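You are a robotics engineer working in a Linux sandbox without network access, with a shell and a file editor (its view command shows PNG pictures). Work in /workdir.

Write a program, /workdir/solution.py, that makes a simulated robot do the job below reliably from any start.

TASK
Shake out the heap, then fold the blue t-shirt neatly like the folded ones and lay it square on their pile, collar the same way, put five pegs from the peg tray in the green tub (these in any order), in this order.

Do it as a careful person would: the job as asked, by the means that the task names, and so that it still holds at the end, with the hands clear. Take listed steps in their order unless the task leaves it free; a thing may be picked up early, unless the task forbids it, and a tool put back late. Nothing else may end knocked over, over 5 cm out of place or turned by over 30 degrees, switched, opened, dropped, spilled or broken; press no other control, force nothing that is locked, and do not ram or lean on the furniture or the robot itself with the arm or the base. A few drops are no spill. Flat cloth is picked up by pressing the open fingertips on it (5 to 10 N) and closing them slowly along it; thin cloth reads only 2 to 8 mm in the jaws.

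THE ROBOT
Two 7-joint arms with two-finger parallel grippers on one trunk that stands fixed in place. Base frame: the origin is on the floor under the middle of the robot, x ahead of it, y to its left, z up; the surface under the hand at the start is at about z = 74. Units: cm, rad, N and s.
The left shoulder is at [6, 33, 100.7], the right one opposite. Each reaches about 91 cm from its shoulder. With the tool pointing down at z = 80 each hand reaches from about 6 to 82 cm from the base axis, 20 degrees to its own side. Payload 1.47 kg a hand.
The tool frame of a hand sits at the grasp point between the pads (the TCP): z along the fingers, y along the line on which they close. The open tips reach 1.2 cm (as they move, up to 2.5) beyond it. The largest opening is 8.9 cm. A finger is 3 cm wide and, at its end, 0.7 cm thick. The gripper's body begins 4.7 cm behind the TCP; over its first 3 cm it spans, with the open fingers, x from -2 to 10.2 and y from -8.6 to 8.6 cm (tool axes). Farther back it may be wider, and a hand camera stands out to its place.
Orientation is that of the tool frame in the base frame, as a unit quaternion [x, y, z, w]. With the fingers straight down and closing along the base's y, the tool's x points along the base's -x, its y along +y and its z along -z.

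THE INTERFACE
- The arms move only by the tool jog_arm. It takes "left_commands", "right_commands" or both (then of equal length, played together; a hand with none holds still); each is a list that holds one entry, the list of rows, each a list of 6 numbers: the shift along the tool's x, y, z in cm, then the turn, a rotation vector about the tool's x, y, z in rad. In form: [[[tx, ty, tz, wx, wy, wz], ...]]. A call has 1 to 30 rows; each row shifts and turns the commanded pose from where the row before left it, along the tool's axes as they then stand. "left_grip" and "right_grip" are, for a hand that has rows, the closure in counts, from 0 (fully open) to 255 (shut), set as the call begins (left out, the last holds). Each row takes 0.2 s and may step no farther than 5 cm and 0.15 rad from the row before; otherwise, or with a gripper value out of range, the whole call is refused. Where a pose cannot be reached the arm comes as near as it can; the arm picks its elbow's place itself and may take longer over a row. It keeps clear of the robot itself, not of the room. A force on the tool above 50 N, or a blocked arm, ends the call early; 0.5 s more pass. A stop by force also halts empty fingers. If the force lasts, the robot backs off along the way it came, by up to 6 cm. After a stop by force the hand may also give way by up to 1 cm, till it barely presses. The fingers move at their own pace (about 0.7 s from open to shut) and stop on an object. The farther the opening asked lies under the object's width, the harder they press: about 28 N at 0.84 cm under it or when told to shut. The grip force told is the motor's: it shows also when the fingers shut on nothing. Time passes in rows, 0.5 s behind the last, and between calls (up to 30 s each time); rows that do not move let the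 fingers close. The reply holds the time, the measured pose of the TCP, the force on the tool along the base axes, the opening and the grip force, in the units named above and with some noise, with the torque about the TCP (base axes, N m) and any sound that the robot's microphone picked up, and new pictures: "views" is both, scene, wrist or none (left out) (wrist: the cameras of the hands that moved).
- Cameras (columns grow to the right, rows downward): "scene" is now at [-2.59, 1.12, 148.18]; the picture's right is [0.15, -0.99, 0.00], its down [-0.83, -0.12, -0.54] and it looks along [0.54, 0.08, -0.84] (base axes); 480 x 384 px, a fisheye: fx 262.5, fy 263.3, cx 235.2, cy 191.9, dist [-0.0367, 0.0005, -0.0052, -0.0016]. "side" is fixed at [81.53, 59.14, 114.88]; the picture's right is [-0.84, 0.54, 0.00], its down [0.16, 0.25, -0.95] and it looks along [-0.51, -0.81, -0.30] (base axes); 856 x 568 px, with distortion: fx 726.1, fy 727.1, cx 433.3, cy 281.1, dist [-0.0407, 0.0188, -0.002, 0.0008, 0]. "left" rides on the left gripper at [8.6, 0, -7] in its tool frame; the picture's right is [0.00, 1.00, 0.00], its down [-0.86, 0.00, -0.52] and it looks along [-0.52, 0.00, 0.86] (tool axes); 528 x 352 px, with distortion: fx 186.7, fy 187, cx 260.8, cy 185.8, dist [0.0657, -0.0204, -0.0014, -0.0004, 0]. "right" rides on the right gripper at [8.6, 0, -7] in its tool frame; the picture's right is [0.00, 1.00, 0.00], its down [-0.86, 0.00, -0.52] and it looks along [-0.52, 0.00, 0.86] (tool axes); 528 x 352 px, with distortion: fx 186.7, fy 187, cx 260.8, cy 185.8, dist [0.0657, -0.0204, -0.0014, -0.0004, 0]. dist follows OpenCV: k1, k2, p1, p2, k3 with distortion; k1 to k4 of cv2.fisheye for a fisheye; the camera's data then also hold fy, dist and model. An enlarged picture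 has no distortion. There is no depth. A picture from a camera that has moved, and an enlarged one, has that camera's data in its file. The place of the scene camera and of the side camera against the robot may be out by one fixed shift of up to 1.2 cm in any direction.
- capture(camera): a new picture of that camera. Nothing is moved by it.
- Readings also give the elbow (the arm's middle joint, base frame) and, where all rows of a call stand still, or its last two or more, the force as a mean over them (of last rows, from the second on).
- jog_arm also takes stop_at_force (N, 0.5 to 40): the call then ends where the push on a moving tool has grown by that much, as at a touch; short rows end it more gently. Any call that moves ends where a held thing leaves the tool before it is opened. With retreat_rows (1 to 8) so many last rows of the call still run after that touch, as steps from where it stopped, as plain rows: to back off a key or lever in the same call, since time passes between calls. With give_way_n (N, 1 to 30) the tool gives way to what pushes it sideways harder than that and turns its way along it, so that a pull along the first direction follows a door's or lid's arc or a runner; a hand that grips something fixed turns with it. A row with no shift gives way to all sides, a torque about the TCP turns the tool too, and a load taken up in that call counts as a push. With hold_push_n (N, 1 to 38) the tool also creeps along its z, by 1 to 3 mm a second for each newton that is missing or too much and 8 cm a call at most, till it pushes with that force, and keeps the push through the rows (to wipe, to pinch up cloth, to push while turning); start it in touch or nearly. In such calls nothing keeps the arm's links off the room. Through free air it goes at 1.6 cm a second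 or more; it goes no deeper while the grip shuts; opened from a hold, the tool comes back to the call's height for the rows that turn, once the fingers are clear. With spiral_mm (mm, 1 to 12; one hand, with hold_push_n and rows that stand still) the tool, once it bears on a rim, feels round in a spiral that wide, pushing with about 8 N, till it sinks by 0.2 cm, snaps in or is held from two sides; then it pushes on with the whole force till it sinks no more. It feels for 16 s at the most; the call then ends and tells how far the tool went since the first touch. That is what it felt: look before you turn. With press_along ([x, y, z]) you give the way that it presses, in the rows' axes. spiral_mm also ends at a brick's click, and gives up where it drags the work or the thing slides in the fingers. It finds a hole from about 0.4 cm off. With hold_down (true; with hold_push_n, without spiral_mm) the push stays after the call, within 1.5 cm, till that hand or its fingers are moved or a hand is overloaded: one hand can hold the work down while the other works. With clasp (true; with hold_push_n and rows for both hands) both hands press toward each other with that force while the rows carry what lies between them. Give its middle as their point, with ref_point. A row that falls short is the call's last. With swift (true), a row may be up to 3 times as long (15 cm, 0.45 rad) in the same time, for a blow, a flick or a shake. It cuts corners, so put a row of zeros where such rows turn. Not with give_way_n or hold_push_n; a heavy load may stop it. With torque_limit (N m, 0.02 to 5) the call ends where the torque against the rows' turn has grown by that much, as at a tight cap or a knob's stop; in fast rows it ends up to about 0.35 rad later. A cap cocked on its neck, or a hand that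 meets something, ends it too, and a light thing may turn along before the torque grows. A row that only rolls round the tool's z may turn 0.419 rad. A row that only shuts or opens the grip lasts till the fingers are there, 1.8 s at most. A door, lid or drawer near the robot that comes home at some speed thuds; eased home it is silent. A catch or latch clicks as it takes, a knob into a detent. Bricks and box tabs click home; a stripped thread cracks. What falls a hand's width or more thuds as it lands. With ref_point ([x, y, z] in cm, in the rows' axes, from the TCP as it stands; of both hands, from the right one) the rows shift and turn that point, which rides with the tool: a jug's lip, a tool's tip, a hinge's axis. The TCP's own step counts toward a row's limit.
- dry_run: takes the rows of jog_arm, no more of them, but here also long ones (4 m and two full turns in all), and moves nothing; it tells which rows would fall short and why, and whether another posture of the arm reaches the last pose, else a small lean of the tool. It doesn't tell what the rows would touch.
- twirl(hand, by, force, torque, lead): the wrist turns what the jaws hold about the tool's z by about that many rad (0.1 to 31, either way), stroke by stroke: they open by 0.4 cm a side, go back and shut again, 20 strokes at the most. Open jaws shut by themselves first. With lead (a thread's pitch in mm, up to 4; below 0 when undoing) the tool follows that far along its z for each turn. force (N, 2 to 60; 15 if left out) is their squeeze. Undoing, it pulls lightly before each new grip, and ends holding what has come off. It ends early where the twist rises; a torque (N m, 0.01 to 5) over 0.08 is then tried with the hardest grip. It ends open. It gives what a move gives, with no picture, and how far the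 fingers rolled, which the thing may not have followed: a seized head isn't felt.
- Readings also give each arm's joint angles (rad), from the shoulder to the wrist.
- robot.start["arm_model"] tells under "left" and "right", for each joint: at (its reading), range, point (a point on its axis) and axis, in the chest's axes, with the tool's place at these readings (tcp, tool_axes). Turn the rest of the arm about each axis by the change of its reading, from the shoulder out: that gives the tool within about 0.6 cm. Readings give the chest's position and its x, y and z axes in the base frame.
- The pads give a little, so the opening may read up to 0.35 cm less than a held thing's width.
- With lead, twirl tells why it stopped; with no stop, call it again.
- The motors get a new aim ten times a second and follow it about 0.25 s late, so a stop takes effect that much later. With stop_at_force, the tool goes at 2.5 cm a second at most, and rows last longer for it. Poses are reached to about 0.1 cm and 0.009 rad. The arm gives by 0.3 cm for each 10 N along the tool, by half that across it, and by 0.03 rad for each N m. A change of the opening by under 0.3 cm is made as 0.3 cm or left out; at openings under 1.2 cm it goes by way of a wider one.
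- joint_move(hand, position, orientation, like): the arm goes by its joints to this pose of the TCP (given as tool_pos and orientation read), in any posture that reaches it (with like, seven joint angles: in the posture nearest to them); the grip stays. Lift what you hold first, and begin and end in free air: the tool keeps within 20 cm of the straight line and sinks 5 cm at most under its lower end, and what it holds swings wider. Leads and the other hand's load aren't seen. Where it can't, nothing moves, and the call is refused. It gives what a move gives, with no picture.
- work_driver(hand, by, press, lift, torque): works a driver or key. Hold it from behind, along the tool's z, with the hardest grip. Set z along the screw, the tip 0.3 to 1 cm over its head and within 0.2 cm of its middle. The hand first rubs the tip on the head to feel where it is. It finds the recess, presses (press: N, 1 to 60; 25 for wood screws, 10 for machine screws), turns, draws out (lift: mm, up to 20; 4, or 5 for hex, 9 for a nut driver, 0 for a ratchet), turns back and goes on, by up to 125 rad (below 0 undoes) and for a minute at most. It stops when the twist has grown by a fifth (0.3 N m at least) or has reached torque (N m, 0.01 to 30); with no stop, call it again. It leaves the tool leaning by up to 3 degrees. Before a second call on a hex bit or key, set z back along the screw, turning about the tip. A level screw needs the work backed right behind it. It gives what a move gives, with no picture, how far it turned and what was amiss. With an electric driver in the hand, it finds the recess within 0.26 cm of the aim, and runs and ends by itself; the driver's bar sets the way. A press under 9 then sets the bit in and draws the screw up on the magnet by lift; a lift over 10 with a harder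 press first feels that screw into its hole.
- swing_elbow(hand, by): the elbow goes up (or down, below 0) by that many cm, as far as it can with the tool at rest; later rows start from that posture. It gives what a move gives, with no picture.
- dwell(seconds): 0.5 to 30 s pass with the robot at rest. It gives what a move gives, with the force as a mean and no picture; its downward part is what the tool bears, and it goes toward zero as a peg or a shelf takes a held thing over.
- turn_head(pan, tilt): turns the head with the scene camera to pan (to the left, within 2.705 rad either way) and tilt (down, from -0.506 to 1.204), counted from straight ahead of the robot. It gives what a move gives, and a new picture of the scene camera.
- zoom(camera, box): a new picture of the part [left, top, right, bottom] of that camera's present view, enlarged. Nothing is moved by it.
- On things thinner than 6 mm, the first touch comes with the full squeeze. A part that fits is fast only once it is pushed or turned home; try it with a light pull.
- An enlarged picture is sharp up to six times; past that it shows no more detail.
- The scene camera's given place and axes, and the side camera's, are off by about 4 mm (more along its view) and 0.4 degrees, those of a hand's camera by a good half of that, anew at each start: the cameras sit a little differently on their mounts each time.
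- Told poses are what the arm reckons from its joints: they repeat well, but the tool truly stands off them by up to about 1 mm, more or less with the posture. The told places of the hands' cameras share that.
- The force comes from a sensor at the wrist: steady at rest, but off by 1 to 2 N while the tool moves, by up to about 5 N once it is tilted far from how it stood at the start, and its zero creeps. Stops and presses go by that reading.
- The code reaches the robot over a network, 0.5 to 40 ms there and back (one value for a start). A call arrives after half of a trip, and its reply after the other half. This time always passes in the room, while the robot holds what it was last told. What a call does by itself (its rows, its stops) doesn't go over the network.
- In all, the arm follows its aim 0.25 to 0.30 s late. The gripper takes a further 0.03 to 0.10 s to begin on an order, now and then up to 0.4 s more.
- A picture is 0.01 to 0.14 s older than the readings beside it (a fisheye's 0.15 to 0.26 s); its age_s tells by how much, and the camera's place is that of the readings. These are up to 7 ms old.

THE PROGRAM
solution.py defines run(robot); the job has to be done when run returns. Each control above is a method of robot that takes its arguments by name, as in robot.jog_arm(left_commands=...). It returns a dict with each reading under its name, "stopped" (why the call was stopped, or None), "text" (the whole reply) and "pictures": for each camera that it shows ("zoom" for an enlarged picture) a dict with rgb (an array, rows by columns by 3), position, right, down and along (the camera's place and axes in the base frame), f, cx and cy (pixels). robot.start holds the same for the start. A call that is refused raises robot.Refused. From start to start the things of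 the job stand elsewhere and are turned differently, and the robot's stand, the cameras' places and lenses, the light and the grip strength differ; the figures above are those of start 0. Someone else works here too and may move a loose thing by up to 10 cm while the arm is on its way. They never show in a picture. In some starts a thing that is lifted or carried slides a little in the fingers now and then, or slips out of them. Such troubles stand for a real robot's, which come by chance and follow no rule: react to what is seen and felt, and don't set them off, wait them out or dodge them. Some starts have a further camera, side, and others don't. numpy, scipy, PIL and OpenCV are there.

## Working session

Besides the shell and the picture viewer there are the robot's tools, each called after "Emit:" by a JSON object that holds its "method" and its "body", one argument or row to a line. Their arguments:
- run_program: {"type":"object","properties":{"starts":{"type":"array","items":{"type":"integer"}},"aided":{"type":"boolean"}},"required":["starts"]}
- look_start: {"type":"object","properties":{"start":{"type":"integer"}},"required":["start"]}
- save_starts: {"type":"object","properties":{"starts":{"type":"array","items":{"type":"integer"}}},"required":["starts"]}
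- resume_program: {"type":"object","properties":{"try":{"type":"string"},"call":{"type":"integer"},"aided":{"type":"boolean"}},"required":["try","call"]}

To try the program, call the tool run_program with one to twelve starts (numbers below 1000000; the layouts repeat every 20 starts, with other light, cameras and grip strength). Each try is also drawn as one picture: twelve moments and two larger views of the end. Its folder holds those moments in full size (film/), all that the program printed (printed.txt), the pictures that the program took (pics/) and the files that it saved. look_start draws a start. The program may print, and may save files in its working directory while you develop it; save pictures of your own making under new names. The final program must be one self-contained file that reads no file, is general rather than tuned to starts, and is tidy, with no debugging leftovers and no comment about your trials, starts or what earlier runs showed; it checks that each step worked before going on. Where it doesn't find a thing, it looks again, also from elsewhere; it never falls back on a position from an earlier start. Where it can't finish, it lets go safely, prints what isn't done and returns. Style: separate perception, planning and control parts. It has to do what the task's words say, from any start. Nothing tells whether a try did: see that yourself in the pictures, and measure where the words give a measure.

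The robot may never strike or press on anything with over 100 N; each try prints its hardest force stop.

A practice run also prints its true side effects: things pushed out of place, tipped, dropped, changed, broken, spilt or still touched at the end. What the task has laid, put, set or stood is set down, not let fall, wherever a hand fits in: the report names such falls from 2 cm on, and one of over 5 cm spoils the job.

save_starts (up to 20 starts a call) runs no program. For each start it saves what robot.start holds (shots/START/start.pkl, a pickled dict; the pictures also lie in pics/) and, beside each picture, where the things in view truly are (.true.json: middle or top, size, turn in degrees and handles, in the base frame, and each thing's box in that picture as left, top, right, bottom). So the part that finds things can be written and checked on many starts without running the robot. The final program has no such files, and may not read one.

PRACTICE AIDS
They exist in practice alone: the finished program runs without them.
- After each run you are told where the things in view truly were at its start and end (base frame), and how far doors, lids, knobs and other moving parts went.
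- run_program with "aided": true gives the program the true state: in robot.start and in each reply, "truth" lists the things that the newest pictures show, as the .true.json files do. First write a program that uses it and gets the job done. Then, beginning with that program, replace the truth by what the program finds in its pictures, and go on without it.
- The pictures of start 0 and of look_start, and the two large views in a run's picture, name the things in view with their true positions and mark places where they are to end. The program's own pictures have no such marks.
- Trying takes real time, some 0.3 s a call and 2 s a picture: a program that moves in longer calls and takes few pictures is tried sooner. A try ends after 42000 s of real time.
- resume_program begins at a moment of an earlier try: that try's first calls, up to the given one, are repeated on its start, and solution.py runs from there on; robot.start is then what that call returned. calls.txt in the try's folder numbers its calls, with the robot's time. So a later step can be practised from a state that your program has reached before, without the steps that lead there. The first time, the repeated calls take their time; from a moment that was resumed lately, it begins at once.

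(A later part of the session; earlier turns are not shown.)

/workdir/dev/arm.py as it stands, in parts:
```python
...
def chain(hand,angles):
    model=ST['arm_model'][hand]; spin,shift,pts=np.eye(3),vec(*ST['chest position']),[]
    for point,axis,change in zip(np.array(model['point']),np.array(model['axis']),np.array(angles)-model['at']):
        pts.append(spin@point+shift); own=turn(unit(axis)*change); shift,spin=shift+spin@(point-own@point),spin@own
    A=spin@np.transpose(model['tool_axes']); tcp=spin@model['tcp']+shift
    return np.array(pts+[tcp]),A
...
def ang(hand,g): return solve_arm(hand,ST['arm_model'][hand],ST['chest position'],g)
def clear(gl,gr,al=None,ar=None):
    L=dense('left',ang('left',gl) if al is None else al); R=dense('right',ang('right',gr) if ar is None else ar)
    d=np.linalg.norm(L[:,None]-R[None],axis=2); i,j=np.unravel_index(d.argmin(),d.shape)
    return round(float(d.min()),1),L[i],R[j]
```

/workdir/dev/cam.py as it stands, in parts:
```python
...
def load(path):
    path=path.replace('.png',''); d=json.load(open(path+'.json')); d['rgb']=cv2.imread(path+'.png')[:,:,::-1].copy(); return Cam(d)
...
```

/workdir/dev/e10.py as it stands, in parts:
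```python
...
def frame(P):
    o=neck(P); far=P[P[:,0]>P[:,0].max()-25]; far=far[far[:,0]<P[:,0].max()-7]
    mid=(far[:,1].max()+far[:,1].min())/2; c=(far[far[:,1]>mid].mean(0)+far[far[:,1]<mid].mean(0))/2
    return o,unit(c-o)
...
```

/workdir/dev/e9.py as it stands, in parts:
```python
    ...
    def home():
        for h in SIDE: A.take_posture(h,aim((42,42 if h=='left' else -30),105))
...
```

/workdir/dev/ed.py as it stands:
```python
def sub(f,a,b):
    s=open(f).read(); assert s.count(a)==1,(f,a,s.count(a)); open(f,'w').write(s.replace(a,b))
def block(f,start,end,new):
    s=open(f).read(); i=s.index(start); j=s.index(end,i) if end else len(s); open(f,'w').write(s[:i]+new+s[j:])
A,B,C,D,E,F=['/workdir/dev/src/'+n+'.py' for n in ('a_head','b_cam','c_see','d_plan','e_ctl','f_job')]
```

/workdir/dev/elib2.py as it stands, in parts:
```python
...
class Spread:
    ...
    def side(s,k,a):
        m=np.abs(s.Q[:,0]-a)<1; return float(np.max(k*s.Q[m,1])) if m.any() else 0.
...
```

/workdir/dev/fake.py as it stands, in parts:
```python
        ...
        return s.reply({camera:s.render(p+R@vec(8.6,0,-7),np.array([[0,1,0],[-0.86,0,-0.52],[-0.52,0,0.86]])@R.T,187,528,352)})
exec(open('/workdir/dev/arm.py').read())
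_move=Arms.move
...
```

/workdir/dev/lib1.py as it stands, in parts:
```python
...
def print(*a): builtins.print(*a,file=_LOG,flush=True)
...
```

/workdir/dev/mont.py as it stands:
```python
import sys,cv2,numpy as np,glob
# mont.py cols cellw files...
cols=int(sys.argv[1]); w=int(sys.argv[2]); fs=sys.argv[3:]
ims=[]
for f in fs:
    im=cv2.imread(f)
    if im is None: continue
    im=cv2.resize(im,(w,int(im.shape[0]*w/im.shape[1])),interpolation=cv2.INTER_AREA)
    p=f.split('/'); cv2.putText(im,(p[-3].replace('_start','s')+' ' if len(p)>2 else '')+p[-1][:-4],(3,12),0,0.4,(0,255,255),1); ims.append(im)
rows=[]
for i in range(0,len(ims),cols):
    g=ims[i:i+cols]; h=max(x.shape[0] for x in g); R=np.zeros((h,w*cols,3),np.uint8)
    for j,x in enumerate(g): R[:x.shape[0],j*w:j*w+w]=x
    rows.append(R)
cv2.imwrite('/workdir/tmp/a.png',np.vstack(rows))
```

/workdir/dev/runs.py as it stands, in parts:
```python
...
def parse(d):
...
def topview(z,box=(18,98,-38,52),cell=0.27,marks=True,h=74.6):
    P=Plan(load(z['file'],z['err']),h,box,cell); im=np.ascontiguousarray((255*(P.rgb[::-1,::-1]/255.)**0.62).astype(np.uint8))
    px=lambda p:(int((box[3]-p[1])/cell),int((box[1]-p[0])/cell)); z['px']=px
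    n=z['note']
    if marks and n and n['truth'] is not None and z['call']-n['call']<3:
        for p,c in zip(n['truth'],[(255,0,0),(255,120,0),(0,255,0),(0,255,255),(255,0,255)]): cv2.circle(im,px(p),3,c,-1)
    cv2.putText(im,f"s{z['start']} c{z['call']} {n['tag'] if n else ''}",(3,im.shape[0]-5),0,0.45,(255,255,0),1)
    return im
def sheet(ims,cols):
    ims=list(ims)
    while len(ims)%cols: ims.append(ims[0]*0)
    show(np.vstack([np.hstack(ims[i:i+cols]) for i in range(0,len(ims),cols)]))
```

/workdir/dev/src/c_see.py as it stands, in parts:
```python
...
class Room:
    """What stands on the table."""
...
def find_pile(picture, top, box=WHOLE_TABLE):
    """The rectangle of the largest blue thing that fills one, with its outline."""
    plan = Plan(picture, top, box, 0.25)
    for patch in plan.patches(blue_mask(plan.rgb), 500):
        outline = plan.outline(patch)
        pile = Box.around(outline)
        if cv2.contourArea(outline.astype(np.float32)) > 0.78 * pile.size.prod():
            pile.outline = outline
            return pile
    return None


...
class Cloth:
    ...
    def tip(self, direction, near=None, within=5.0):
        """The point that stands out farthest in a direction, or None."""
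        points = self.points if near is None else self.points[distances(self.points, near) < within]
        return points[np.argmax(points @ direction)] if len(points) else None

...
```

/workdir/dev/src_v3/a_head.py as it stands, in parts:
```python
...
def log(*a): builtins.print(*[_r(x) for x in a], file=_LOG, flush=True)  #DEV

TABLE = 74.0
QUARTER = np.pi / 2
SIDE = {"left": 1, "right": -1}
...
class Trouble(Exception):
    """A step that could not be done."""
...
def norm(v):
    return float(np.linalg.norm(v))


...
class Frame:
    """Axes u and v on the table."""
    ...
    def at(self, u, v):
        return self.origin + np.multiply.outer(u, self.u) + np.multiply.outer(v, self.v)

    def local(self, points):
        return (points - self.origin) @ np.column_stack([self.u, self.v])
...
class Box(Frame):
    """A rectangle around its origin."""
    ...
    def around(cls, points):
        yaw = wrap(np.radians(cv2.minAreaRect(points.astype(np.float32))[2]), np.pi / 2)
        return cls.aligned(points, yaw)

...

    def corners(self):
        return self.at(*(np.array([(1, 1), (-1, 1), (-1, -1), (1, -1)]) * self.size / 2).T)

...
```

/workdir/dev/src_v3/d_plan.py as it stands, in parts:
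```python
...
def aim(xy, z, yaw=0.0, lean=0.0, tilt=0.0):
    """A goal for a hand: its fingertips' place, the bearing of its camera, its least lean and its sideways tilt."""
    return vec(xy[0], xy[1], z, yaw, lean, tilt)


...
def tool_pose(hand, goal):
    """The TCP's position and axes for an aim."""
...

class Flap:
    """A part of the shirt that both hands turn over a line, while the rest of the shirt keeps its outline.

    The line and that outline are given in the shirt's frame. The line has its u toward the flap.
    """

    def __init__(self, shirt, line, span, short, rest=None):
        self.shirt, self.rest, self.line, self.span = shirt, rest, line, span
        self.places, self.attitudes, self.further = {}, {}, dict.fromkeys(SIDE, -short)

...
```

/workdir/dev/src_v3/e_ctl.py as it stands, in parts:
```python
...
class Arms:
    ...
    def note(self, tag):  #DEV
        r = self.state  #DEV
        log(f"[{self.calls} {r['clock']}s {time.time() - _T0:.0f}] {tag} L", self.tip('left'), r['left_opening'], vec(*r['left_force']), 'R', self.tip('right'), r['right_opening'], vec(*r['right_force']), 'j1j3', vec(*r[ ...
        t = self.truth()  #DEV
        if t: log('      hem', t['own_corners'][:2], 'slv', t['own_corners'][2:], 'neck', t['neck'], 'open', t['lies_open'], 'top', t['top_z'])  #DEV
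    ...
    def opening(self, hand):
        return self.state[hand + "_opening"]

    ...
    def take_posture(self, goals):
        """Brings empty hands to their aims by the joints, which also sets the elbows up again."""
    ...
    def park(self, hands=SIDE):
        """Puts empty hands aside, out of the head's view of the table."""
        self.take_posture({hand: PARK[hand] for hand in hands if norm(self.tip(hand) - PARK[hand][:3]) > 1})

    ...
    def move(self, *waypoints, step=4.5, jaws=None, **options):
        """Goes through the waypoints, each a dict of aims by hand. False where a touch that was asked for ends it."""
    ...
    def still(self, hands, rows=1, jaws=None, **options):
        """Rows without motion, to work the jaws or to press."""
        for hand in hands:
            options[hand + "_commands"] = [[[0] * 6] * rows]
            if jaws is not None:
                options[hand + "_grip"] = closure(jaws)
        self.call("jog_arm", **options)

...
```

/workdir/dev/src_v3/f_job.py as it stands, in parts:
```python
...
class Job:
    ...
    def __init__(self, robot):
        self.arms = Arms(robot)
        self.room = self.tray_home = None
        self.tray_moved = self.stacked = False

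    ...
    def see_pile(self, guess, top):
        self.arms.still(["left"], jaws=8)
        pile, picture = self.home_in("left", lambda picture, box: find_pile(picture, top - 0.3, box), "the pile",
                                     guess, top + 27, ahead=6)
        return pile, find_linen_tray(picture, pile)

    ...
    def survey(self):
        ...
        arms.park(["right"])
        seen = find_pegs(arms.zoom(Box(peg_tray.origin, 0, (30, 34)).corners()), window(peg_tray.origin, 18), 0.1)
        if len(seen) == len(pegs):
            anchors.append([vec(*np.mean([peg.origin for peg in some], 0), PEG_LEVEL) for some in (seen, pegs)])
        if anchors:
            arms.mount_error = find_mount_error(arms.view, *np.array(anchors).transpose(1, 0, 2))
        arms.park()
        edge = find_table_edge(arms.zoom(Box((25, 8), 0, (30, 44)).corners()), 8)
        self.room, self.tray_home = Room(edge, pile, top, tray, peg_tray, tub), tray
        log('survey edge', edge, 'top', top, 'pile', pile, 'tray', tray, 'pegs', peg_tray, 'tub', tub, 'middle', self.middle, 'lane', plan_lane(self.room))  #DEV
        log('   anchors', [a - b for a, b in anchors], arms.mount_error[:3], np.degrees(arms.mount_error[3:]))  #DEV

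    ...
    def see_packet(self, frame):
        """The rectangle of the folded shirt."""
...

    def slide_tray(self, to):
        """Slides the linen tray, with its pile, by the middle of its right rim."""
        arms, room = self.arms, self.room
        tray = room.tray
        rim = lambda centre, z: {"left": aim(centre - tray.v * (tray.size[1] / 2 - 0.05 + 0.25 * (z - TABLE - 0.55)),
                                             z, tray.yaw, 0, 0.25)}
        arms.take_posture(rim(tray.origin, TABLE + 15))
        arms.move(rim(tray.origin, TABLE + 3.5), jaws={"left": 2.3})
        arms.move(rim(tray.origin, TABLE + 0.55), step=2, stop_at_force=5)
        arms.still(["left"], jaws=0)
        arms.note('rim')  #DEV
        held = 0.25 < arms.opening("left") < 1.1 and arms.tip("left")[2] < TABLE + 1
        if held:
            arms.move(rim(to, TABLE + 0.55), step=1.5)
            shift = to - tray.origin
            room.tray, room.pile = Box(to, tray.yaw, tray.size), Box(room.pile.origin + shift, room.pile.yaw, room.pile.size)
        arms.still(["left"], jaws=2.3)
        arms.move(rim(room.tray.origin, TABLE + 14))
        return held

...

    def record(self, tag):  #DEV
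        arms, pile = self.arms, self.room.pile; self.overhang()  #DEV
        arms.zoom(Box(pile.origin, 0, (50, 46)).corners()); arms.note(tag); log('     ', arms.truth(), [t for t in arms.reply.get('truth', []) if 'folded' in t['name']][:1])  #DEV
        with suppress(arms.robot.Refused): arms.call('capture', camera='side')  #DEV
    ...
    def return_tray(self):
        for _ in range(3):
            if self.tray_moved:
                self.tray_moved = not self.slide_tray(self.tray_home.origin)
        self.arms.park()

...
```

```bash
cd /workdir; cat tmp/w8.py; cat tmp/w2.py; cat dev/off.py dev/arm.py; python3 tmp/w2.py 030 "crossed,side right,side left" 10 12 15 16 17 19
```

```text
import sys,glob,re,subprocess,os
# usage: run tag offsets(comma; relative to note call) cols width starts...
run,tag,offs,cols,width=sys.argv[1:6]; fs=[]
for k in sys.argv[6:]:
    d=f'runs/{run}_start{k}'
    calls=[l.split() for l in open(d+'/calls.txt')]
    pc=[int(c[0]) for c in calls if len(c)>3 and c[3] in('capture','turn_head','zoom')]
    pics=[f for f in sorted(glob.glob(d+'/pics/*.png')) if not os.path.basename(f).startswith('000')]
    if len(pc)!=len(pics): print('mismatch',k,len(pc),len(pics))
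    want=[int(m[1]) for m in re.finditer(r'\[(\d+) [\d.]+s \d+\] '+tag+' L',open(d+'/log.txt').read())]
    for w in want:
        for o in map(int,offs.split(',')):
            c=[f for c,f in zip(pc,pics) if c-w==o]
            fs+=c
print(len(fs))
subprocess.run(['python3','dev/mont.py',cols,width]+fs)
exec(open('/workdir/dev/off.py').read()); exec(open('/workdir/dev/runs.py').read())
run=sys.argv[1]; tags=sys.argv[2].split(','); ims=[]
for k in map(int,sys.argv[3:]):
    zs,notes=parse(f'/workdir/runs/{run}_start{k}'); row=[]
    for t in tags:
        c=[z for z in zs if z['note'] and z['note']['tag']==t and z['call']-z['note']['call']<3]
        row.append(topview(c[0],box=(16,74,-30,46),cell=0.2,h=75) if c else np.zeros((290,380,3),np.uint8))
    ims+=row
sheet(ims,len(tags))
import json,sys,glob
from PIL import Image
exec(open('/workdir/dev/src/a_head.py').read().replace("open('log.txt', 'w')","sys.stdout"))
for _f in ('b_cam','c_see','d_plan'):
    try: exec(open(f'/workdir/dev/src/{_f}.py').read())
    except FileNotFoundError: pass
def load(f,err=np.zeros(6)):
    d=json.load(open(f[:-4]+'.json')); d['rgb']=np.array(Image.open(f).convert('RGB')); return Picture(d,err)
def show(rgb,f='/workdir/tmp/a.png'): Image.fromarray(rgb).save(f)
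import pickle
ST=pickle.load(open('/workdir/shots/13/start.pkl','rb'))
def chain(hand,angles):
    model=ST['arm_model'][hand]; spin,shift,pts=np.eye(3),vec(*ST['chest position']),[]
    for point,axis,change in zip(np.array(model['point']),np.array(model['axis']),np.array(angles)-model['at']):
        pts.append(spin@point+shift); own=turn(unit(axis)*change); shift,spin=shift+spin@(point-own@point),spin@own
    A=spin@np.transpose(model['tool_axes']); tcp=spin@model['tcp']+shift
    return np.array(pts+[tcp]),A
def dense(hand,angles):
    p,A=chain(hand,angles); P=np.vstack([np.linspace(a,b,15) for a,b in zip(p[1:-1],p[2:])]+[np.linspace(p[-1]-7*A[:,2],p[-1]+A@vec(8,0,-7),5)])
    return P
def ang(hand,g): return solve_arm(hand,ST['arm_model'][hand],ST['chest position'],g)
def clear(gl,gr,al=None,ar=None):
    L=dense('left',ang('left',gl) if al is None else al); R=dense('right',ang('right',gr) if ar is None else ar)
    d=np.linalg.norm(L[:,None]-R[None],axis=2); i,j=np.unravel_index(d.argmin(),d.shape)
    return round(float(d.min()),1),L[i],R[j]
```

View /workdir/tmp/a.png

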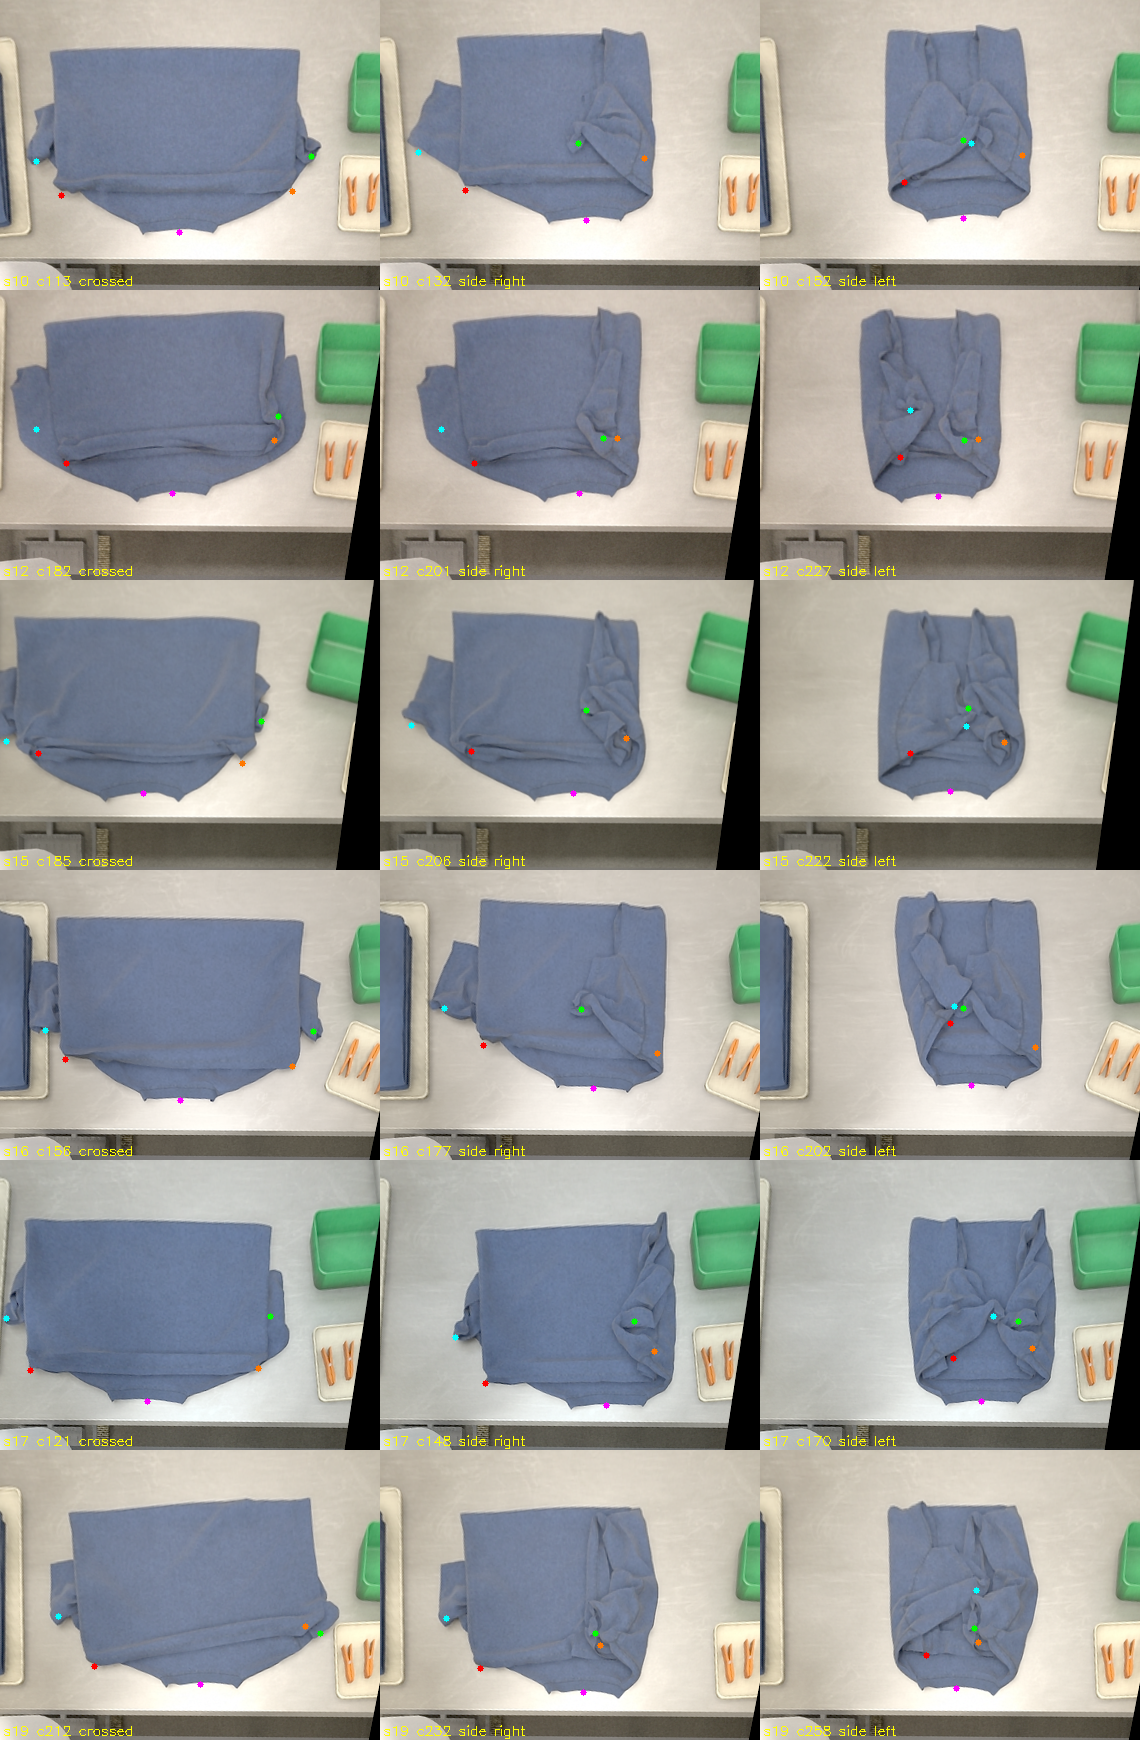

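```bash
cd /workdir; python3 tmp/w8.py 030 released 0 4 400 9 10 12 15 16 17 18 19; grep -E "VARIANT|STACK" runs/030_start1[0679]/log.txt | head -30; grep -A2 "released" runs/030_start17/log.txt | cut -c1-1500
```

```text
8
runs/030_start10/log.txt:   VARIANT 1
runs/030_start10/log.txt:   STACK far,left,right / left,near,right [ 3.   1.4 -0.9] [ 1.3 -0.7 -0.8]
runs/030_start10/log.txt:   STACK far,left,right / left,near,right [0.1 2.2 1. ] [2.  1.5 0.8]
runs/030_start10/log.txt:   STACK far,left,right / left,near,right [0.1 2.2 1. ] [2.  1.3 0.8]
runs/030_start16/log.txt:   VARIANT 1
runs/030_start16/log.txt:   STACK far,left,right / left,near,right [1.7 1.  2.4] [0.6 0.  2.2]
runs/030_start16/log.txt:   STACK far,left,right / left,near,right [0.2 1.2 2.9] [ 1.2 10.   3.1]
runs/030_start16/log.txt:   STACK far,left,right / left,near,right [0.2 1.4 2.9] [ 1.4 10.   3.1]
runs/030_start17/log.txt:   VARIANT 0
runs/030_start17/log.txt:   STACK far,left,right / left,near,right [0.2 1.1 2.6] [1.1 4.  2.8]
runs/030_start17/log.txt:   STACK far,left,right / left,near,right [0.2 1.1 3.9] [ 1.3 10.5  4.1]
runs/030_start17/log.txt:   STACK far,left,right / left,near,right [0.  1.3 3.9] [ 1.4 10.7  4.1]
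runs/030_start19/log.txt:   VARIANT 1
runs/030_start19/log.txt:   STACK far,left,right / left,near,right [1.6 0.5 1.2] [0.4 0.2 1.2]
runs/030_start19/log.txt:   STACK far,left,right / left,near,right [0.1 1.8 0.3] [1.9 9.7 0.4]
runs/030_start19/log.txt:   STACK far,left,right / left,near,right [0.1 1.8 0.4] [2.  9.8 0.4]
[210 387.8s 6248] released L [ 33.8  41.1 105.4] 8.03 [-0.4  0.1  0. ] R [ 42.1 -31.9 102. ] 2.55 [-0.2  0.   0. ] j1j3 [-0.1 -0.1] [0. 0.]
      hem [[55.3, 45.3, 78.6], [38.7, 31.3, 78.6]] slv [[42.7, 24.2, 75.5], [46.6, 41.9, 79.1]] neck [58.7, 35.6, 78.6] open 0.31 top 83.0
      {'name': 'blue t-shirt', 'centre': [40.2, 39.0, 79.6], 'corners': [[21.9, 29.6, 74.3], [58.3, 27.7, 78.7], [57.6, 52.2, 80.0], [27.7, 54.9, 80.1]], 'top_z': 83.0, 'own_corners': [[55.3, 45.3, 78.6], [38.7, 31.3, 78.6], [42.7, 24.2, 75.5], [46.6, 41.9, 79.1]], 'lies_open': 0.31, 'neck': [58.7, 35.6, 78.6]} [{'name': 'folded t-shirt', 'centre': [44.0, 40.4, 77.4], 'size': [28.6, 37.2, 2.0], 'yaw': -93.0, 'tilt': 0, 'foot_top_z': [76.5, 78.4]}]
```

View /workdir/tmp/a.png

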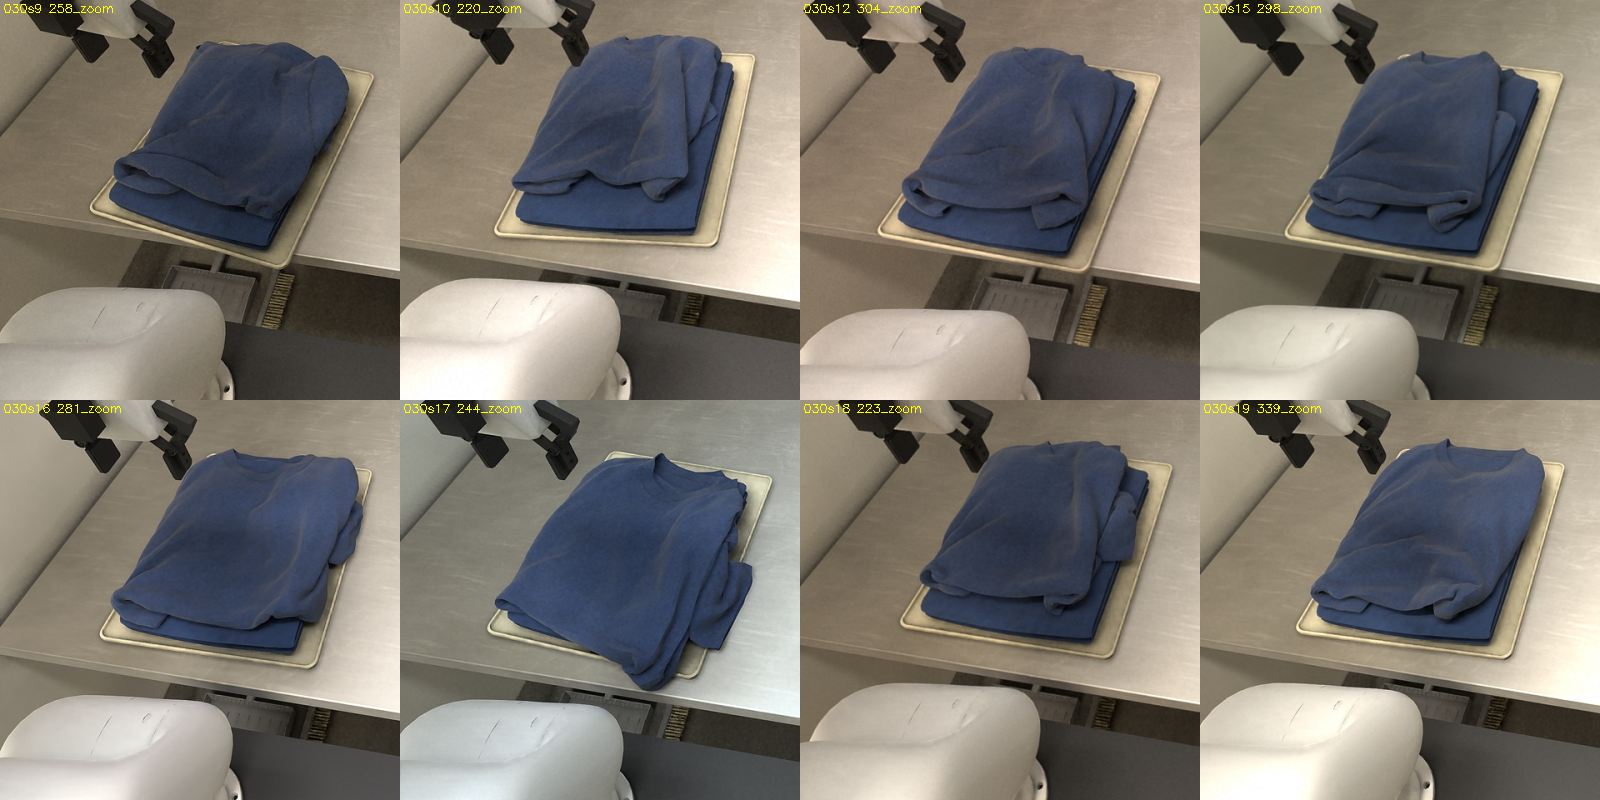

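```bash
cd /workdir; for k in 9 10 12 15 16 17 18 19; do echo "== $k"; awk '/crossed/{p=1} p' runs/030_start$k/log.txt | grep -E "shut L|MISS" | sed -E 's/j1j3.*//' | cut -c1-150 | head -5; done; for k in 8 9 10 11 12 13 14 15 16 17 18 19; do grep "^survey" runs/030_start$k/log.txt | cut -c1-260; done; python3 -c "
import pickle;s=pickle.load(open('shots/13/start.pkl','rb'));print(s['arm_model']['left']['range'],s['arm_model']['right']['range'])"
```

```text
== 9
[145 286.6s 5167] shut L [ 41.8 -14.1  75. ] 0.28 [-0.9  0.9  7. ] R [60.9 -7.1 74.3] 0.4 [0.  0.9 8.1] 
[166 326.6s 5801] shut L [65.6 30.  74.3] 0.28 [-0.6 -0.7  8. ] R [47.1 38.1 75.2] 0.64 [ 0.  -1.3  7.2] 
[205 390.6s 6521] shut L [64.6  1.6 74.7] 0.48 [-0.4  0.   7.8] R [ 62.8 -17.8  74.4] 0.44 [-1.2 -0.5  7.4] 
== 10
[118 224.8s 3875] shut L [ 44.7 -17.2  75.4] 0.63 [0.4 0.2 7.2] R [ 61.2 -12.6  74.3] 0.38 [-1.2  1.4  8.1] 
[137 259.6s 4366] shut L [63.7 29.1 74.3] 0.38 [ 0.2 -1.2  7.4] R [45.3 38.1 75. ] 0.38 [-0.1 -0.8  6.3] 
[172 318.6s 4950] shut L [66.4 17.6 74.7] 0.24 [-0.1 -0.2  6.6] R [67.1 -3.5 74.7] 0.24 [0.8 1.1 6.5] 
== 12
[187 372.8s 6077] shut L [ 47.3 -14.6  75.1] 0.49 [-0.6  1.1  7.8] R [66.7 -9.6 74.4] 0.38 [0.3 0.7 7.8] 
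[206 405.8s 6531] shut L [64.7 29.5 74.3] 0.59 [-1.1 -1.2  8.4] R [45.8 36.4 75.1] 0.35 [ 0.8 -1.2  7.3] 
[247 467.3s 7285] shut L [66.7 22.3 74.8] 0.49 [-0.2 -0.3  7.1] R [67.7  2.4 74.9] 0.38 [-0.4  0.   6.9] 
== 15
[190 364.7s 5826] shut L [48.3 -6.9 75.6] 0.35 [0.2 0.8 7. ] R [63.2 -4.6 74.4] 0.53 [-0.7  0.7  7.7] 
[211 396.0s 6230] shut L [64.7 29.9 74.4] 0.33 [-0.6 -1.4  8.2] R [47.9 40.9 75.2] 0.35 [-1.7 -1.5  6.7] 
[242 451.2s 6688] shut L [65.8 18.3 74.8] 0.72 [ 0.1 -0.7  6.8] R [66.1 -2.2 75. ] 0.4 [-0.7  0.6  6.7] 
== 16
[161 321.5s 5642] shut L [ 42.2 -18.1  75.2] 0.48 [1.  1.1 7.2] R [ 60.8 -13.3  74.4] 0.4 [-0.3  1.6  7.5] 
[182 354.7s 6063] shut L [64.8 24.8 74.3] 0.36 [ 0.3 -1.1  7.5] R [47.1 33.8 75. ] 0.36 [ 0.1 -1.3  7.1] 
[222 422.3s 6876] shut L [65.8 15.5 74.8] 0.76 [0.1 0.  7.1] R [68.1 -4.7 74.4] 0.0 [-1.4  0.3  7. ] 
   MISS ['right']
[226 430.7s 7086] shut L [65.8 15.5 74.8] 0.76 [-0.2  0.1  6.6] R [67.2 -5.  74.5] 0.44 [ 0.  -0.5  7.1] 
== 17
[126 240.3s 3945] shut L [ 38.7 -11.5  75. ] 0.36 [-0.9  1.2  6. ] R [58.2 -7.  74.3] 0.36 [-0.2  1.7  7.1] 
[153 288.5s 4809] shut L [56.8 25.3 74.3] 0.39 [-0.3 -0.5  7.9] R [39.9 30.7 75.3] 0.68 [-0.1 -0.1  7.1] 
[190 345.0s 5443] shut L [60.7 12.9 74.7] 0.39 [ 0.2 -0.5  7. ] R [61.3 -8.7 75.2] 0.0 [-1.8 -0.1  7. ] 
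   MISS ['right']
[194 353.3s 5660] shut L [60.7 12.9 74.7] 0.39 [ 0.1 -0.5  7.1] R [60.4 -8.9 75. ] 1.12 [-0.4 -0.7  6.7] 
== 18
[118 232.3s 4038] shut L [ 43.5 -20.9  75.3] 0.72 [-0.9  0.1  7.6] R [ 61.8 -15.1  74.3] 0.44 [-1.2  0.7  7.7] 
[136 267.4s 4584] shut L [62.9 29.6 74.3] 0.52 [-0.2 -1.3  7.2] R [44.5 34.7 75.3] 0.64 [ 0.7 -0.5  6.7] 
[173 326.4s 5212] shut L [64.7 18.4 74.9] 0.4 [ 0.4 -0.1  7.1] R [66.2 -2.3 74.7] 0.2 [1.  0.8 6.8] 
== 19
[217 420.1s 7080] shut L [ 37.7 -17.5  75.5] 0.56 [0.3 2.2 6.5] R [ 61.1 -14.9  74.3] 0.35 [-0.1  1.9  7. ] 
[237 451.6s 7427] shut L [58.5 28.3 74.3] 0.35 [-0.3 -0.7  7.6] R [41.5 33.9 75.2] 0.56 [ 1.  -1.   7.5] 
[278 514.7s 8398] shut L [61.6 17.1 74.7] 0.48 [ 0.6 -1.2  7.7] R [62.6 -3.8 74.6] 0.0 [-0.4  0.7  6.5] 
   MISS ['right']
[282 523.4s 8596] shut L [61.6 17.1 74.7] 0.48 [ 0.7 -1.1  7.7] R [61.5 -4.  74.8] 0.8 [-1.1  1.4  7. ] 
survey edge 27.4 top 78.39 pile <[49.5 59. ] -4.1 [34.5 27.2]> tray <[49.5 59.1] -4.1 [36.5 33.7]> pegs <[ 40.8 -33. ] -0.2 [14.9 20.8]> tub <[ 59.7 -32.6] 7.1 [12.  14.9]> middle <[27.4  9.2] 0.0 > lane <[31.9 10.5] 0.0 >
survey edge 27.0 top 78.09 pile <[50.8 63.1] -7.0 [34.3 27.1]> tray <[50.8 63.1] -7.0 [36.3 33.4]> pegs <[ 38.2 -28.3] 12.8 [14.9 20.7]> tub <[ 56.6 -28.5] 0.0 [12.  14.5]> middle <[27.  13.8] 0.0 > lane <[31.5 16. ] 0.0 >
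survey edge 22.2 top 78.3 pile <[43.8 58. ] 6.3 [34.8 27.5]> tray <[43.8 58.2] 5.1 [36.8 33.9]> pegs <[ 34.8 -32.2] -1.3 [15.1 20.9]> tub <[ 52.7 -30.6] -2.6 [12.2 15. ]> middle <[22.2  9. ] 0.0 > lane <[29. 11.] 0.0 >
survey edge 27.2 top 78.33 pile <[57.7 47.1] 4.8 [34.5 27.3]> tray <[57.7 47.2] 4.3 [36.5 33.7]> pegs <[ 36.9 -50.8] -6.5 [14.8 20.7]> tub <[ 55.3 -38.9] 1.6 [11.9 14.9]> middle <[27.2 -1.1] 0.0 > lane <[31.7  1.5] 0.0 >
survey edge 27.0 top 78.25 pile <[52.3 62. ] -0.0 [34.5 27. ]> tray <[52.3 62.3] -1.1 [36.5 33.6]> pegs <[ 38.9 -27.6] -6.7 [14.9 20.8]> tub <[ 56.3 -24. ] 0.0 [12.  14.8]> middle <[27.  14.4] 0.0 > lane <[31.5 16. ] 0.0 >
survey edge 27.2 top 78.25 pile <[50.2 54.4] 3.4 [34.6 27.3]> tray <[50.2 54.7] 2.3 [36.6 33.6]> pegs <[ 39.3 -30.3] -15.2 [14.9 20.8]> tub <[ 58. -33.] -4.1 [12.  14.9]> middle <[27.2  9.4] 0.0 > lane <[31.7 11.5] 0.0 >
survey edge 27.0 top 78.3 pile <[59.3 63.3] -3.1 [34.3 27.1]> tray <[59.3 63.6] -4.2 [36.3 33.7]> pegs <[ 36.5 -21. ] -2.9 [15.1 20.9]> tub <[ 54.  -26.2] 20.3 [12.3 14.9]> middle <[27.  17.6] 0.0 > lane <[31.5 21. ] 0.0 >
survey edge 26.8 top 78.35 pile <[52.6 63.8] 0.8 [34.3 27.1]> tray <[52.6 64. ] 0.2 [36.3 33.5]> pegs <[ 36.6 -33.9] -9.7 [15.  20.8]> tub <[ 55.4 -23.2] -14.0 [12.  14.9]> middle <[26.8 16.3] 0.0 > lane <[31.3 17.5] 0.0 >
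survey edge 22.0 top 78.3 pile <[46.7 53.6] 0.0 [34.2 27.2]> tray <[46.7 53.6] 0.6 [36.2 33.6]> pegs <[ 33.  -31.2] -22.5 [14.9 20.6]> tub <[ 52.9 -31.2] 6.0 [12.  14.8]> middle <[22.   8.9] 0.0 > lane <[29.   9.5] 0.0 >
survey edge 21.8 top 78.31 pile <[50.6 62.5] -2.6 [34.3 27.1]> tray <[50.6 62.6] -3.1 [36.3 33.5]> pegs <[ 33.9 -27.6] 5.7 [14.8 20.8]> tub <[ 53.9 -23.2] 6.0 [11.9 14.7]> middle <[21.8 14.8] 0.0 > lane <[29.  16.5] 0.0 >
survey edge 22.2 top 78.31 pile <[45.8 58.9] 1.0 [34.4 27.3]> tray <[45.8 59.2] -0.2 [36.4 33.7]> pegs <[ 33.1 -38.1] 19.9 [14.9 20.9]> tub <[ 53.2 -32.7] -7.1 [11.9 14.9]> middle <[22.2  8.9] 0.0 > lane <[29.   8.5] 0.0 >
survey edge 22.0 top 78.23 pile <[45.2 58.5] 1.5 [34.9 27.4]> tray <[45.2 58.6] 1.0 [36.9 33.9]> pegs <[ 31.9 -31.5] 3.8 [15.  20.8]> tub <[ 48.6 -32.3] -3.0 [12.1 14.8]> middle <[22.  10.4] 0.0 > lane <[29.  10.5] 0.0 >
[[-3.05433, 3.05433], [-2.02458, 2.05949], [-3.05433, 3.05433], [-0.05236, 3.15905], [-3.05433, 3.05433], [-1.65806, 3.10669], [-3.05433, 3.05433]] [[-3.05433, 3.05433], [-2.02458, 2.05949], [-3.05433, 3.05433], [-0.05236, 3.15905], [-3.05433, 3.05433], [-1.65806, 3.10669], [-3.05433, 3.05433]]
```

```bash
cd /workdir
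cat > tmp/e1.py <<'EOF'
exec(open('/workdir/dev/ed.py').read())
sub(A,'''    def corners(self):
''','''    def lengthwise(self):
        """The same rectangle with u along its longer side."""
        return self if self.size[0] >= self.size[1] else Box(self.origin, self.yaw + QUARTER, self.size[::-1])

    def corners(self):
''')
sub(C,'''        pile = Box.around(outline)
''','''        pile = Box.around(outline).lengthwise()
''')
sub(D,'''class Flap:
''','''def plan_tray_way(room, home, limit):
    """The frames through which the linen tray goes to the left of a y, where both hands reach it, and turns left."""
    x = max(room.edge + 18, 44.5)
    stations = np.array([(*home.origin, home.yaw), (*home.at(0, -4), home.yaw), (x + 12, limit + 28, 0.95),
                         (x, limit + 21.5, home.yaw - room.pile.yaw + QUARTER)])
    steps = np.vstack([np.linspace(one, other, count, endpoint=False)
                       for one, other, count in zip(stations, stations[1:], (1, 7, 5))] + [stations[-1]])
    return [Frame(step[:2], step[2]) for step in steps]


class Flap:
''')
block(F,'    def slide_tray(self, to):','    def record(self, tag):','''    def slide_tray(self, way):
        """Slides the linen tray, with its pile, through some frames by the middle of a long rim."""
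        arms, room = self.arms, self.room
        tray = room.tray
        rim = lambda frame, z: {"left": aim(frame.at(0, 0.05 - tray.size[1] / 2 - 0.25 * (z - TABLE - 0.55)),
                                            z, frame.yaw, 0, 0.25)}
        arms.take_posture(rim(tray, TABLE + 15))
        arms.move(rim(tray, TABLE + 3.5), jaws={"left": 2.3})
        arms.move(rim(tray, TABLE + 0.55), step=2, stop_at_force=5)
        arms.still(["left"], jaws=0)
        arms.note('rim')  #DEV
        held = 0.25 < arms.opening("left") < 1.1 and arms.tip("left")[2] < TABLE + 1
        if held:
            arms.move(*[rim(frame, TABLE + 0.55) for frame in way], step=1.5)
            end = way[-1]
            room.tray = Box(end.origin, end.yaw, tray.size)
            room.pile = Box(end.at(*tray.local(room.pile.origin)), end.yaw + room.pile.yaw - tray.yaw, room.pile.size)
            arms.note('slid tray'); log('   torque', arms.state['left_wrist_torque'])  #DEV
        arms.still(["left"], jaws=2.3)
        arms.move(rim(room.tray, TABLE + 14))
        return held

    def bring_pile(self, packet):
        """Brings the pile beside the folded shirt, to where both hands reach it, with its collar to the left."""
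        room = self.room
        for _ in range(4):
            room.pile, room.tray = self.see_pile(room.pile, room.top)
            log('   pile', room.pile, 'tray', room.tray)  #DEV
            if not self.tray_moved:
                self.tray_way = plan_tray_way(room, room.tray, packet.corners()[:, 1].max())
            end = self.tray_way[-1]
            if norm(room.tray.origin - end.origin) < 2.5 and abs(room.tray.yaw - end.yaw) < 0.12:
                return
            self.tray_moved |= self.slide_tray(self.tray_way[-1:] if self.tray_moved else self.tray_way)
        raise Trouble("the linen tray did not come along")

    def stack(self, frame):
        """Lifts the folded shirt by its right edge and lays it on the pile in an S, which turns its front up."""
        self.bring_pile(self.see_packet(frame))
        self.arms.park()
        arms, pile, top, packet = self.arms, self.room.pile, self.room.top, self.see_packet(frame)
        self.stacked = True
        self.record('released')  #DEV

''')
sub(F,'''                self.tray_moved = not self.slide_tray(self.tray_home.origin)
''','''                self.tray_moved = not self.slide_tray(self.tray_way[::-1])
''')
sub(F,'self.room = self.tray_home = None','self.room = self.tray_way = None')
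sub(F,'self.room, self.tray_home = Room(edge, pile, top, tray, peg_tray, tub), tray','self.room = Room(edge, pile, top, tray, peg_tray, tub)')
EOF
python3 tmp/e1.py
cat > tmp/k1.py <<'EOF'
exec(open('/workdir/dev/off.py').read()); exec(open('/workdir/dev/arm.py').read())
def rep(tag,gl,gr):
    out=[]
    for h,g in (('left',gl),('right',gr)):
        a=ang(h,g); p,A=chain(h,a); pos,ax=tool_pose(h,g)
        out.append(f"{h[0]} {g[:3]} err {norm(p[-1]-pos):.1f} lean {np.arccos(-ax[2,2]):.2f} j7 {a[6]:.2f} j6 {a[5]:.2f} j5 {a[4]:.2f} wrist {p[5]}")
    print(tag,' | '.join(out),'clear',clear(gl,gr)[0])
for x0,y0 in ((29,-8),(26,-6),(32,-18)):
  for ly in (0,0.4):
    rep('pinch',aim((x0+10,y0),74.3,0,ly),aim((x0+33.5,y0),74.3,0))
    rep('up',aim((x0+10,y0+8),98,0,ly),aim((x0+33.5,y0+8),98,0))
def pair(c,yaw,z):
    f=Frame(c,yaw); return aim(f.at(-12,0),z,yaw),aim(f.at(12,0),z,yaw)
rep('turn',*pair((45,6),-0.7,112))
rep('turn',*pair((44,14),-1.3,124))
for yf in (30,42,45):
  for e,h in ((3,46),(-15.5,26.5),(12,2.5)):
    rep(f'lay {yf}',*pair((44.5+e,yf-4),-QUARTER,78.3+h))
EOF
python3 tmp/k1.py
```

```text
pinch l [39.  -8.  74.3] err 0.0 lean 0.00 j7 1.12 j6 0.68 j5 -0.33 wrist [ 35.7  -1.2 101.5] | r [62.5 -8.  74.3] err 0.0 lean 0.00 j7 0.52 j6 0.84 j5 -0.17 wrist [ 55.9 -11.8 101.5] clear 15.5
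up l [39.  0. 98.] err 0.0 lean 0.00 j7 0.77 j6 1.21 j5 0.02 wrist [ 33.6   5.3 125.2] | r [62.5  0.  98. ] err 0.0 lean 0.24 j7 0.61 j6 1.03 j5 -0.15 wrist [ 50.9  -7.5 122.6] clear 13.3
pinch l [39.  -8.  74.3] err 0.0 lean 0.40 j7 1.19 j6 -0.04 j5 -0.36 wrist [29.9  6.8 96.5] | r [62.5 -8.  74.3] err 0.0 lean 0.00 j7 0.52 j6 0.84 j5 -0.17 wrist [ 55.9 -11.8 101.5] clear 18.4
up l [39.  0. 98.] err 0.0 lean 0.40 j7 0.62 j6 0.67 j5 0.22 wrist [ 25.8  11.5 120.1] | r [62.5  0.  98. ] err 0.0 lean 0.24 j7 0.61 j6 1.03 j5 -0.15 wrist [ 50.9  -7.5 122.6] clear 16.4
pinch l [36.  -6.  74.3] err 0.0 lean 0.00 j7 1.14 j6 0.62 j5 -0.32 wrist [ 32.9   0.9 101.5] | r [59.5 -6.  74.3] err 0.0 lean 0.00 j7 0.58 j6 0.80 j5 -0.19 wrist [ 53.2 -10.2 101.5] clear 15.5
up l [36.  2. 98.] err 0.0 lean 0.00 j7 0.74 j6 1.20 j5 0.07 wrist [ 30.4   7.1 125.2] | r [59.5  2.  98. ] err 0.0 lean 0.12 j7 0.67 j6 1.23 j5 -0.17 wrist [ 50.9  -4.5 124.1] clear 14.5
pinch l [36.  -6.  74.3] err 0.0 lean 0.40 j7 1.04 j6 -0.10 j5 -0.15 wrist [26.1  8.5 96.4] | r [59.5 -6.  74.3] err 0.0 lean 0.00 j7 0.58 j6 0.80 j5 -0.19 wrist [ 53.2 -10.2 101.5] clear 18.3
up l [36.  2. 98.] err 0.0 lean 0.40 j7 0.60 j6 0.71 j5 0.28 wrist [ 22.8  13.4 120.1] | r [59.5  2.  98. ] err 0.0 lean 0.12 j7 0.67 j6 1.23 j5 -0.17 wrist [ 50.9  -4.5 124.1] clear 17.6
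pinch l [ 42.  -18.   74.3] err 0.0 lean 0.00 j7 1.19 j6 0.90 j5 -0.40 wrist [ 39.2 -11.  101.5] | r [ 65.5 -18.   74.3] err 0.0 lean 0.00 j7 0.31 j6 0.82 j5 -0.10 wrist [ 58.3 -20.3 101.5] clear 15.5
up l [ 42. -10.  98.] err 0.0 lean 0.00 j7 0.98 j6 1.30 j5 -0.17 wrist [ 37.8  -3.7 125.2] | r [ 65.5 -10.   98. ] err 0.0 lean 0.34 j7 0.42 j6 0.83 j5 -0.08 wrist [ 50.5 -16.2 121.1] clear 11.1
pinch l [ 42.  -18.   74.3] err 0.0 lean 0.40 j7 1.35 j6 0.17 j5 -0.51 wrist [34.5 -2.4 96.6] | r [ 65.5 -18.   74.3] err 0.0 lean 0.00 j7 0.31 j6 0.82 j5 -0.10 wrist [ 58.3 -20.3 101.5] clear 18.2
up l [ 42. -10.  98.] err 0.0 lean 0.40 j7 0.87 j6 0.66 j5 0.01 wrist [ 30.7   3.4 120.1] | r [ 65.5 -10.   98. ] err 0.0 lean 0.34 j7 0.42 j6 0.83 j5 -0.08 wrist [ 50.5 -16.2 121.1] clear 14.0
turn l [ 35.8  13.7 112. ] err 0.0 lean 0.00 j7 -0.23 j6 1.62 j5 0.10 wrist [ 29.1  17.2 139.2] | r [ 54.2  -1.7 112. ] err 0.0 lean 0.06 j7 1.35 j6 1.66 j5 -0.13 wrist [ 46.8  -7.2 138.7] clear 15.8
turn l [ 40.8  25.6 124. ] err 0.0 lean 0.00 j7 -1.11 j6 1.98 j5 0.02 wrist [ 33.3  27.  151.2] | r [ 47.2   2.4 124. ] err 0.0 lean 0.29 j7 2.06 j6 1.63 j5 -0.09 wrist [ 36.   -7.7 147.9] clear 17.2
lay 30 l [ 47.5  38.  124.3] err 0.0 lean 0.00 j7 -1.69 j6 2.02 j5 0.00 wrist [ 40.   37.1 151.5] | r [ 47.5  14.  124.3] err 0.0 lean 0.50 j7 2.51 j6 1.35 j5 -0.19 wrist [ 35.   -1.2 144.5] clear 18.4
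lay 30 l [ 29.   38.  104.8] err 0.0 lean 0.00 j7 -1.71 j6 1.57 j5 -0.05 wrist [ 21.5  36.9 132. ] | r [ 29.   14.  104.8] err 0.0 lean 0.00 j7 2.78 j6 1.44 j5 -0.13 wrist [ 26.3   6.9 132. ] clear 16.0
lay 30 l [56.5 38.  80.8] err 0.0 lean 0.00 j7 -1.68 j6 0.77 j5 0.02 wrist [ 48.9  37.1 108. ] | r [56.5 14.  80.8] err 0.0 lean 0.02 j7 2.46 j6 1.16 j5 -0.31 wrist [ 51.3   7.7 107.8] clear 16.1
lay 42 l [ 47.5  50.  124.3] err 0.0 lean 0.07 j7 -1.97 j6 1.93 j5 0.02 wrist [ 38.8  46.3 150.9] | r [ 47.5  26.  124.3] err 0.0 lean 0.75 j7 2.69 j6 1.00 j5 -0.37 wrist [ 34.7   5.7 139.1] clear 18.7
lay 42 l [ 29.   50.  104.8] err 0.0 lean 0.00 j7 -2.03 j6 1.50 j5 -0.15 wrist [ 22.2  46.6 132. ] | r [ 29.   26.  104.8] err 0.0 lean 0.09 j7 2.96 j6 1.53 j5 -0.41 wrist [ 26.8  16.3 131.2] clear 16.7
lay 42 l [56.5 50.  80.8] err 0.0 lean 0.00 j7 -1.95 j6 0.81 j5 0.09 wrist [ 49.4  47.2 108. ] | r [56.5 26.  80.8] err 0.0 lean 0.35 j7 2.62 j6 0.78 j5 -0.40 wrist [ 46.9  12.7 103.8] clear 18.0
lay 45 l [ 47.5  53.  124.3] err 0.0 lean 0.10 j7 -2.04 j6 1.89 j5 0.03 wrist [ 38.3  48.4 150.6] | r [ 47.5  29.  124.3] err 0.0 lean 0.83 j7 2.73 j6 0.89 j5 -0.41 wrist [ 34.7   7.4 137.1] clear 18.7
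lay 45 l [ 29.   53.  104.8] err 0.0 lean 0.00 j7 -2.10 j6 1.48 j5 -0.17 wrist [ 22.4  49.2 132. ] | r [ 29.   29.  104.8] err 0.0 lean 0.18 j7 2.99 j6 1.42 j5 -0.44 wrist [ 26.2  17.  130.2] clear 17.4
lay 45 l [56.5 53.  80.8] err 0.0 lean 0.00 j7 -2.02 j6 0.83 j5 0.10 wrist [ 49.6  49.7 108. ] | r [56.5 29.  80.8] err 0.0 lean 0.45 j7 2.66 j6 0.65 j5 -0.43 wrist [ 46.   13.7 102. ] clear 18.3
```

```bash
cd /workdir; cat > tmp/w11.py <<'EOF'
exec(open('/workdir/dev/off.py').read()); exec(open('/workdir/dev/runs.py').read())
# run index starts: the index-th laid state
run=sys.argv[1]; n=int(sys.argv[2]); ims=[]
for k in map(int,sys.argv[3:]):
    zs,notes=parse(f'/workdir/runs/{run}_start{k}')
    c=[z for z in zs if z['note'] and z['note']['tag']=='laid' and z['call']-z['note']['call']<3]
    if len(c)>n:
        z=c[n]; y=(z['note']['left'][1]+z['note']['right'][1])/2
        im=topview(z,box=(18,92,y-40,y+40),cell=0.22)
        for h in SIDE: cv2.circle(im,z['px'](z['note'][h]),6,(255,255,255),1)
        ims.append(im)
sheet([im[:336,:363] for im in ims],4)
EOF
python3 tmp/w11.py 030 0 8 9 10 11 12 13 14 15 16 17 18 19
```

```text
(no output)
```

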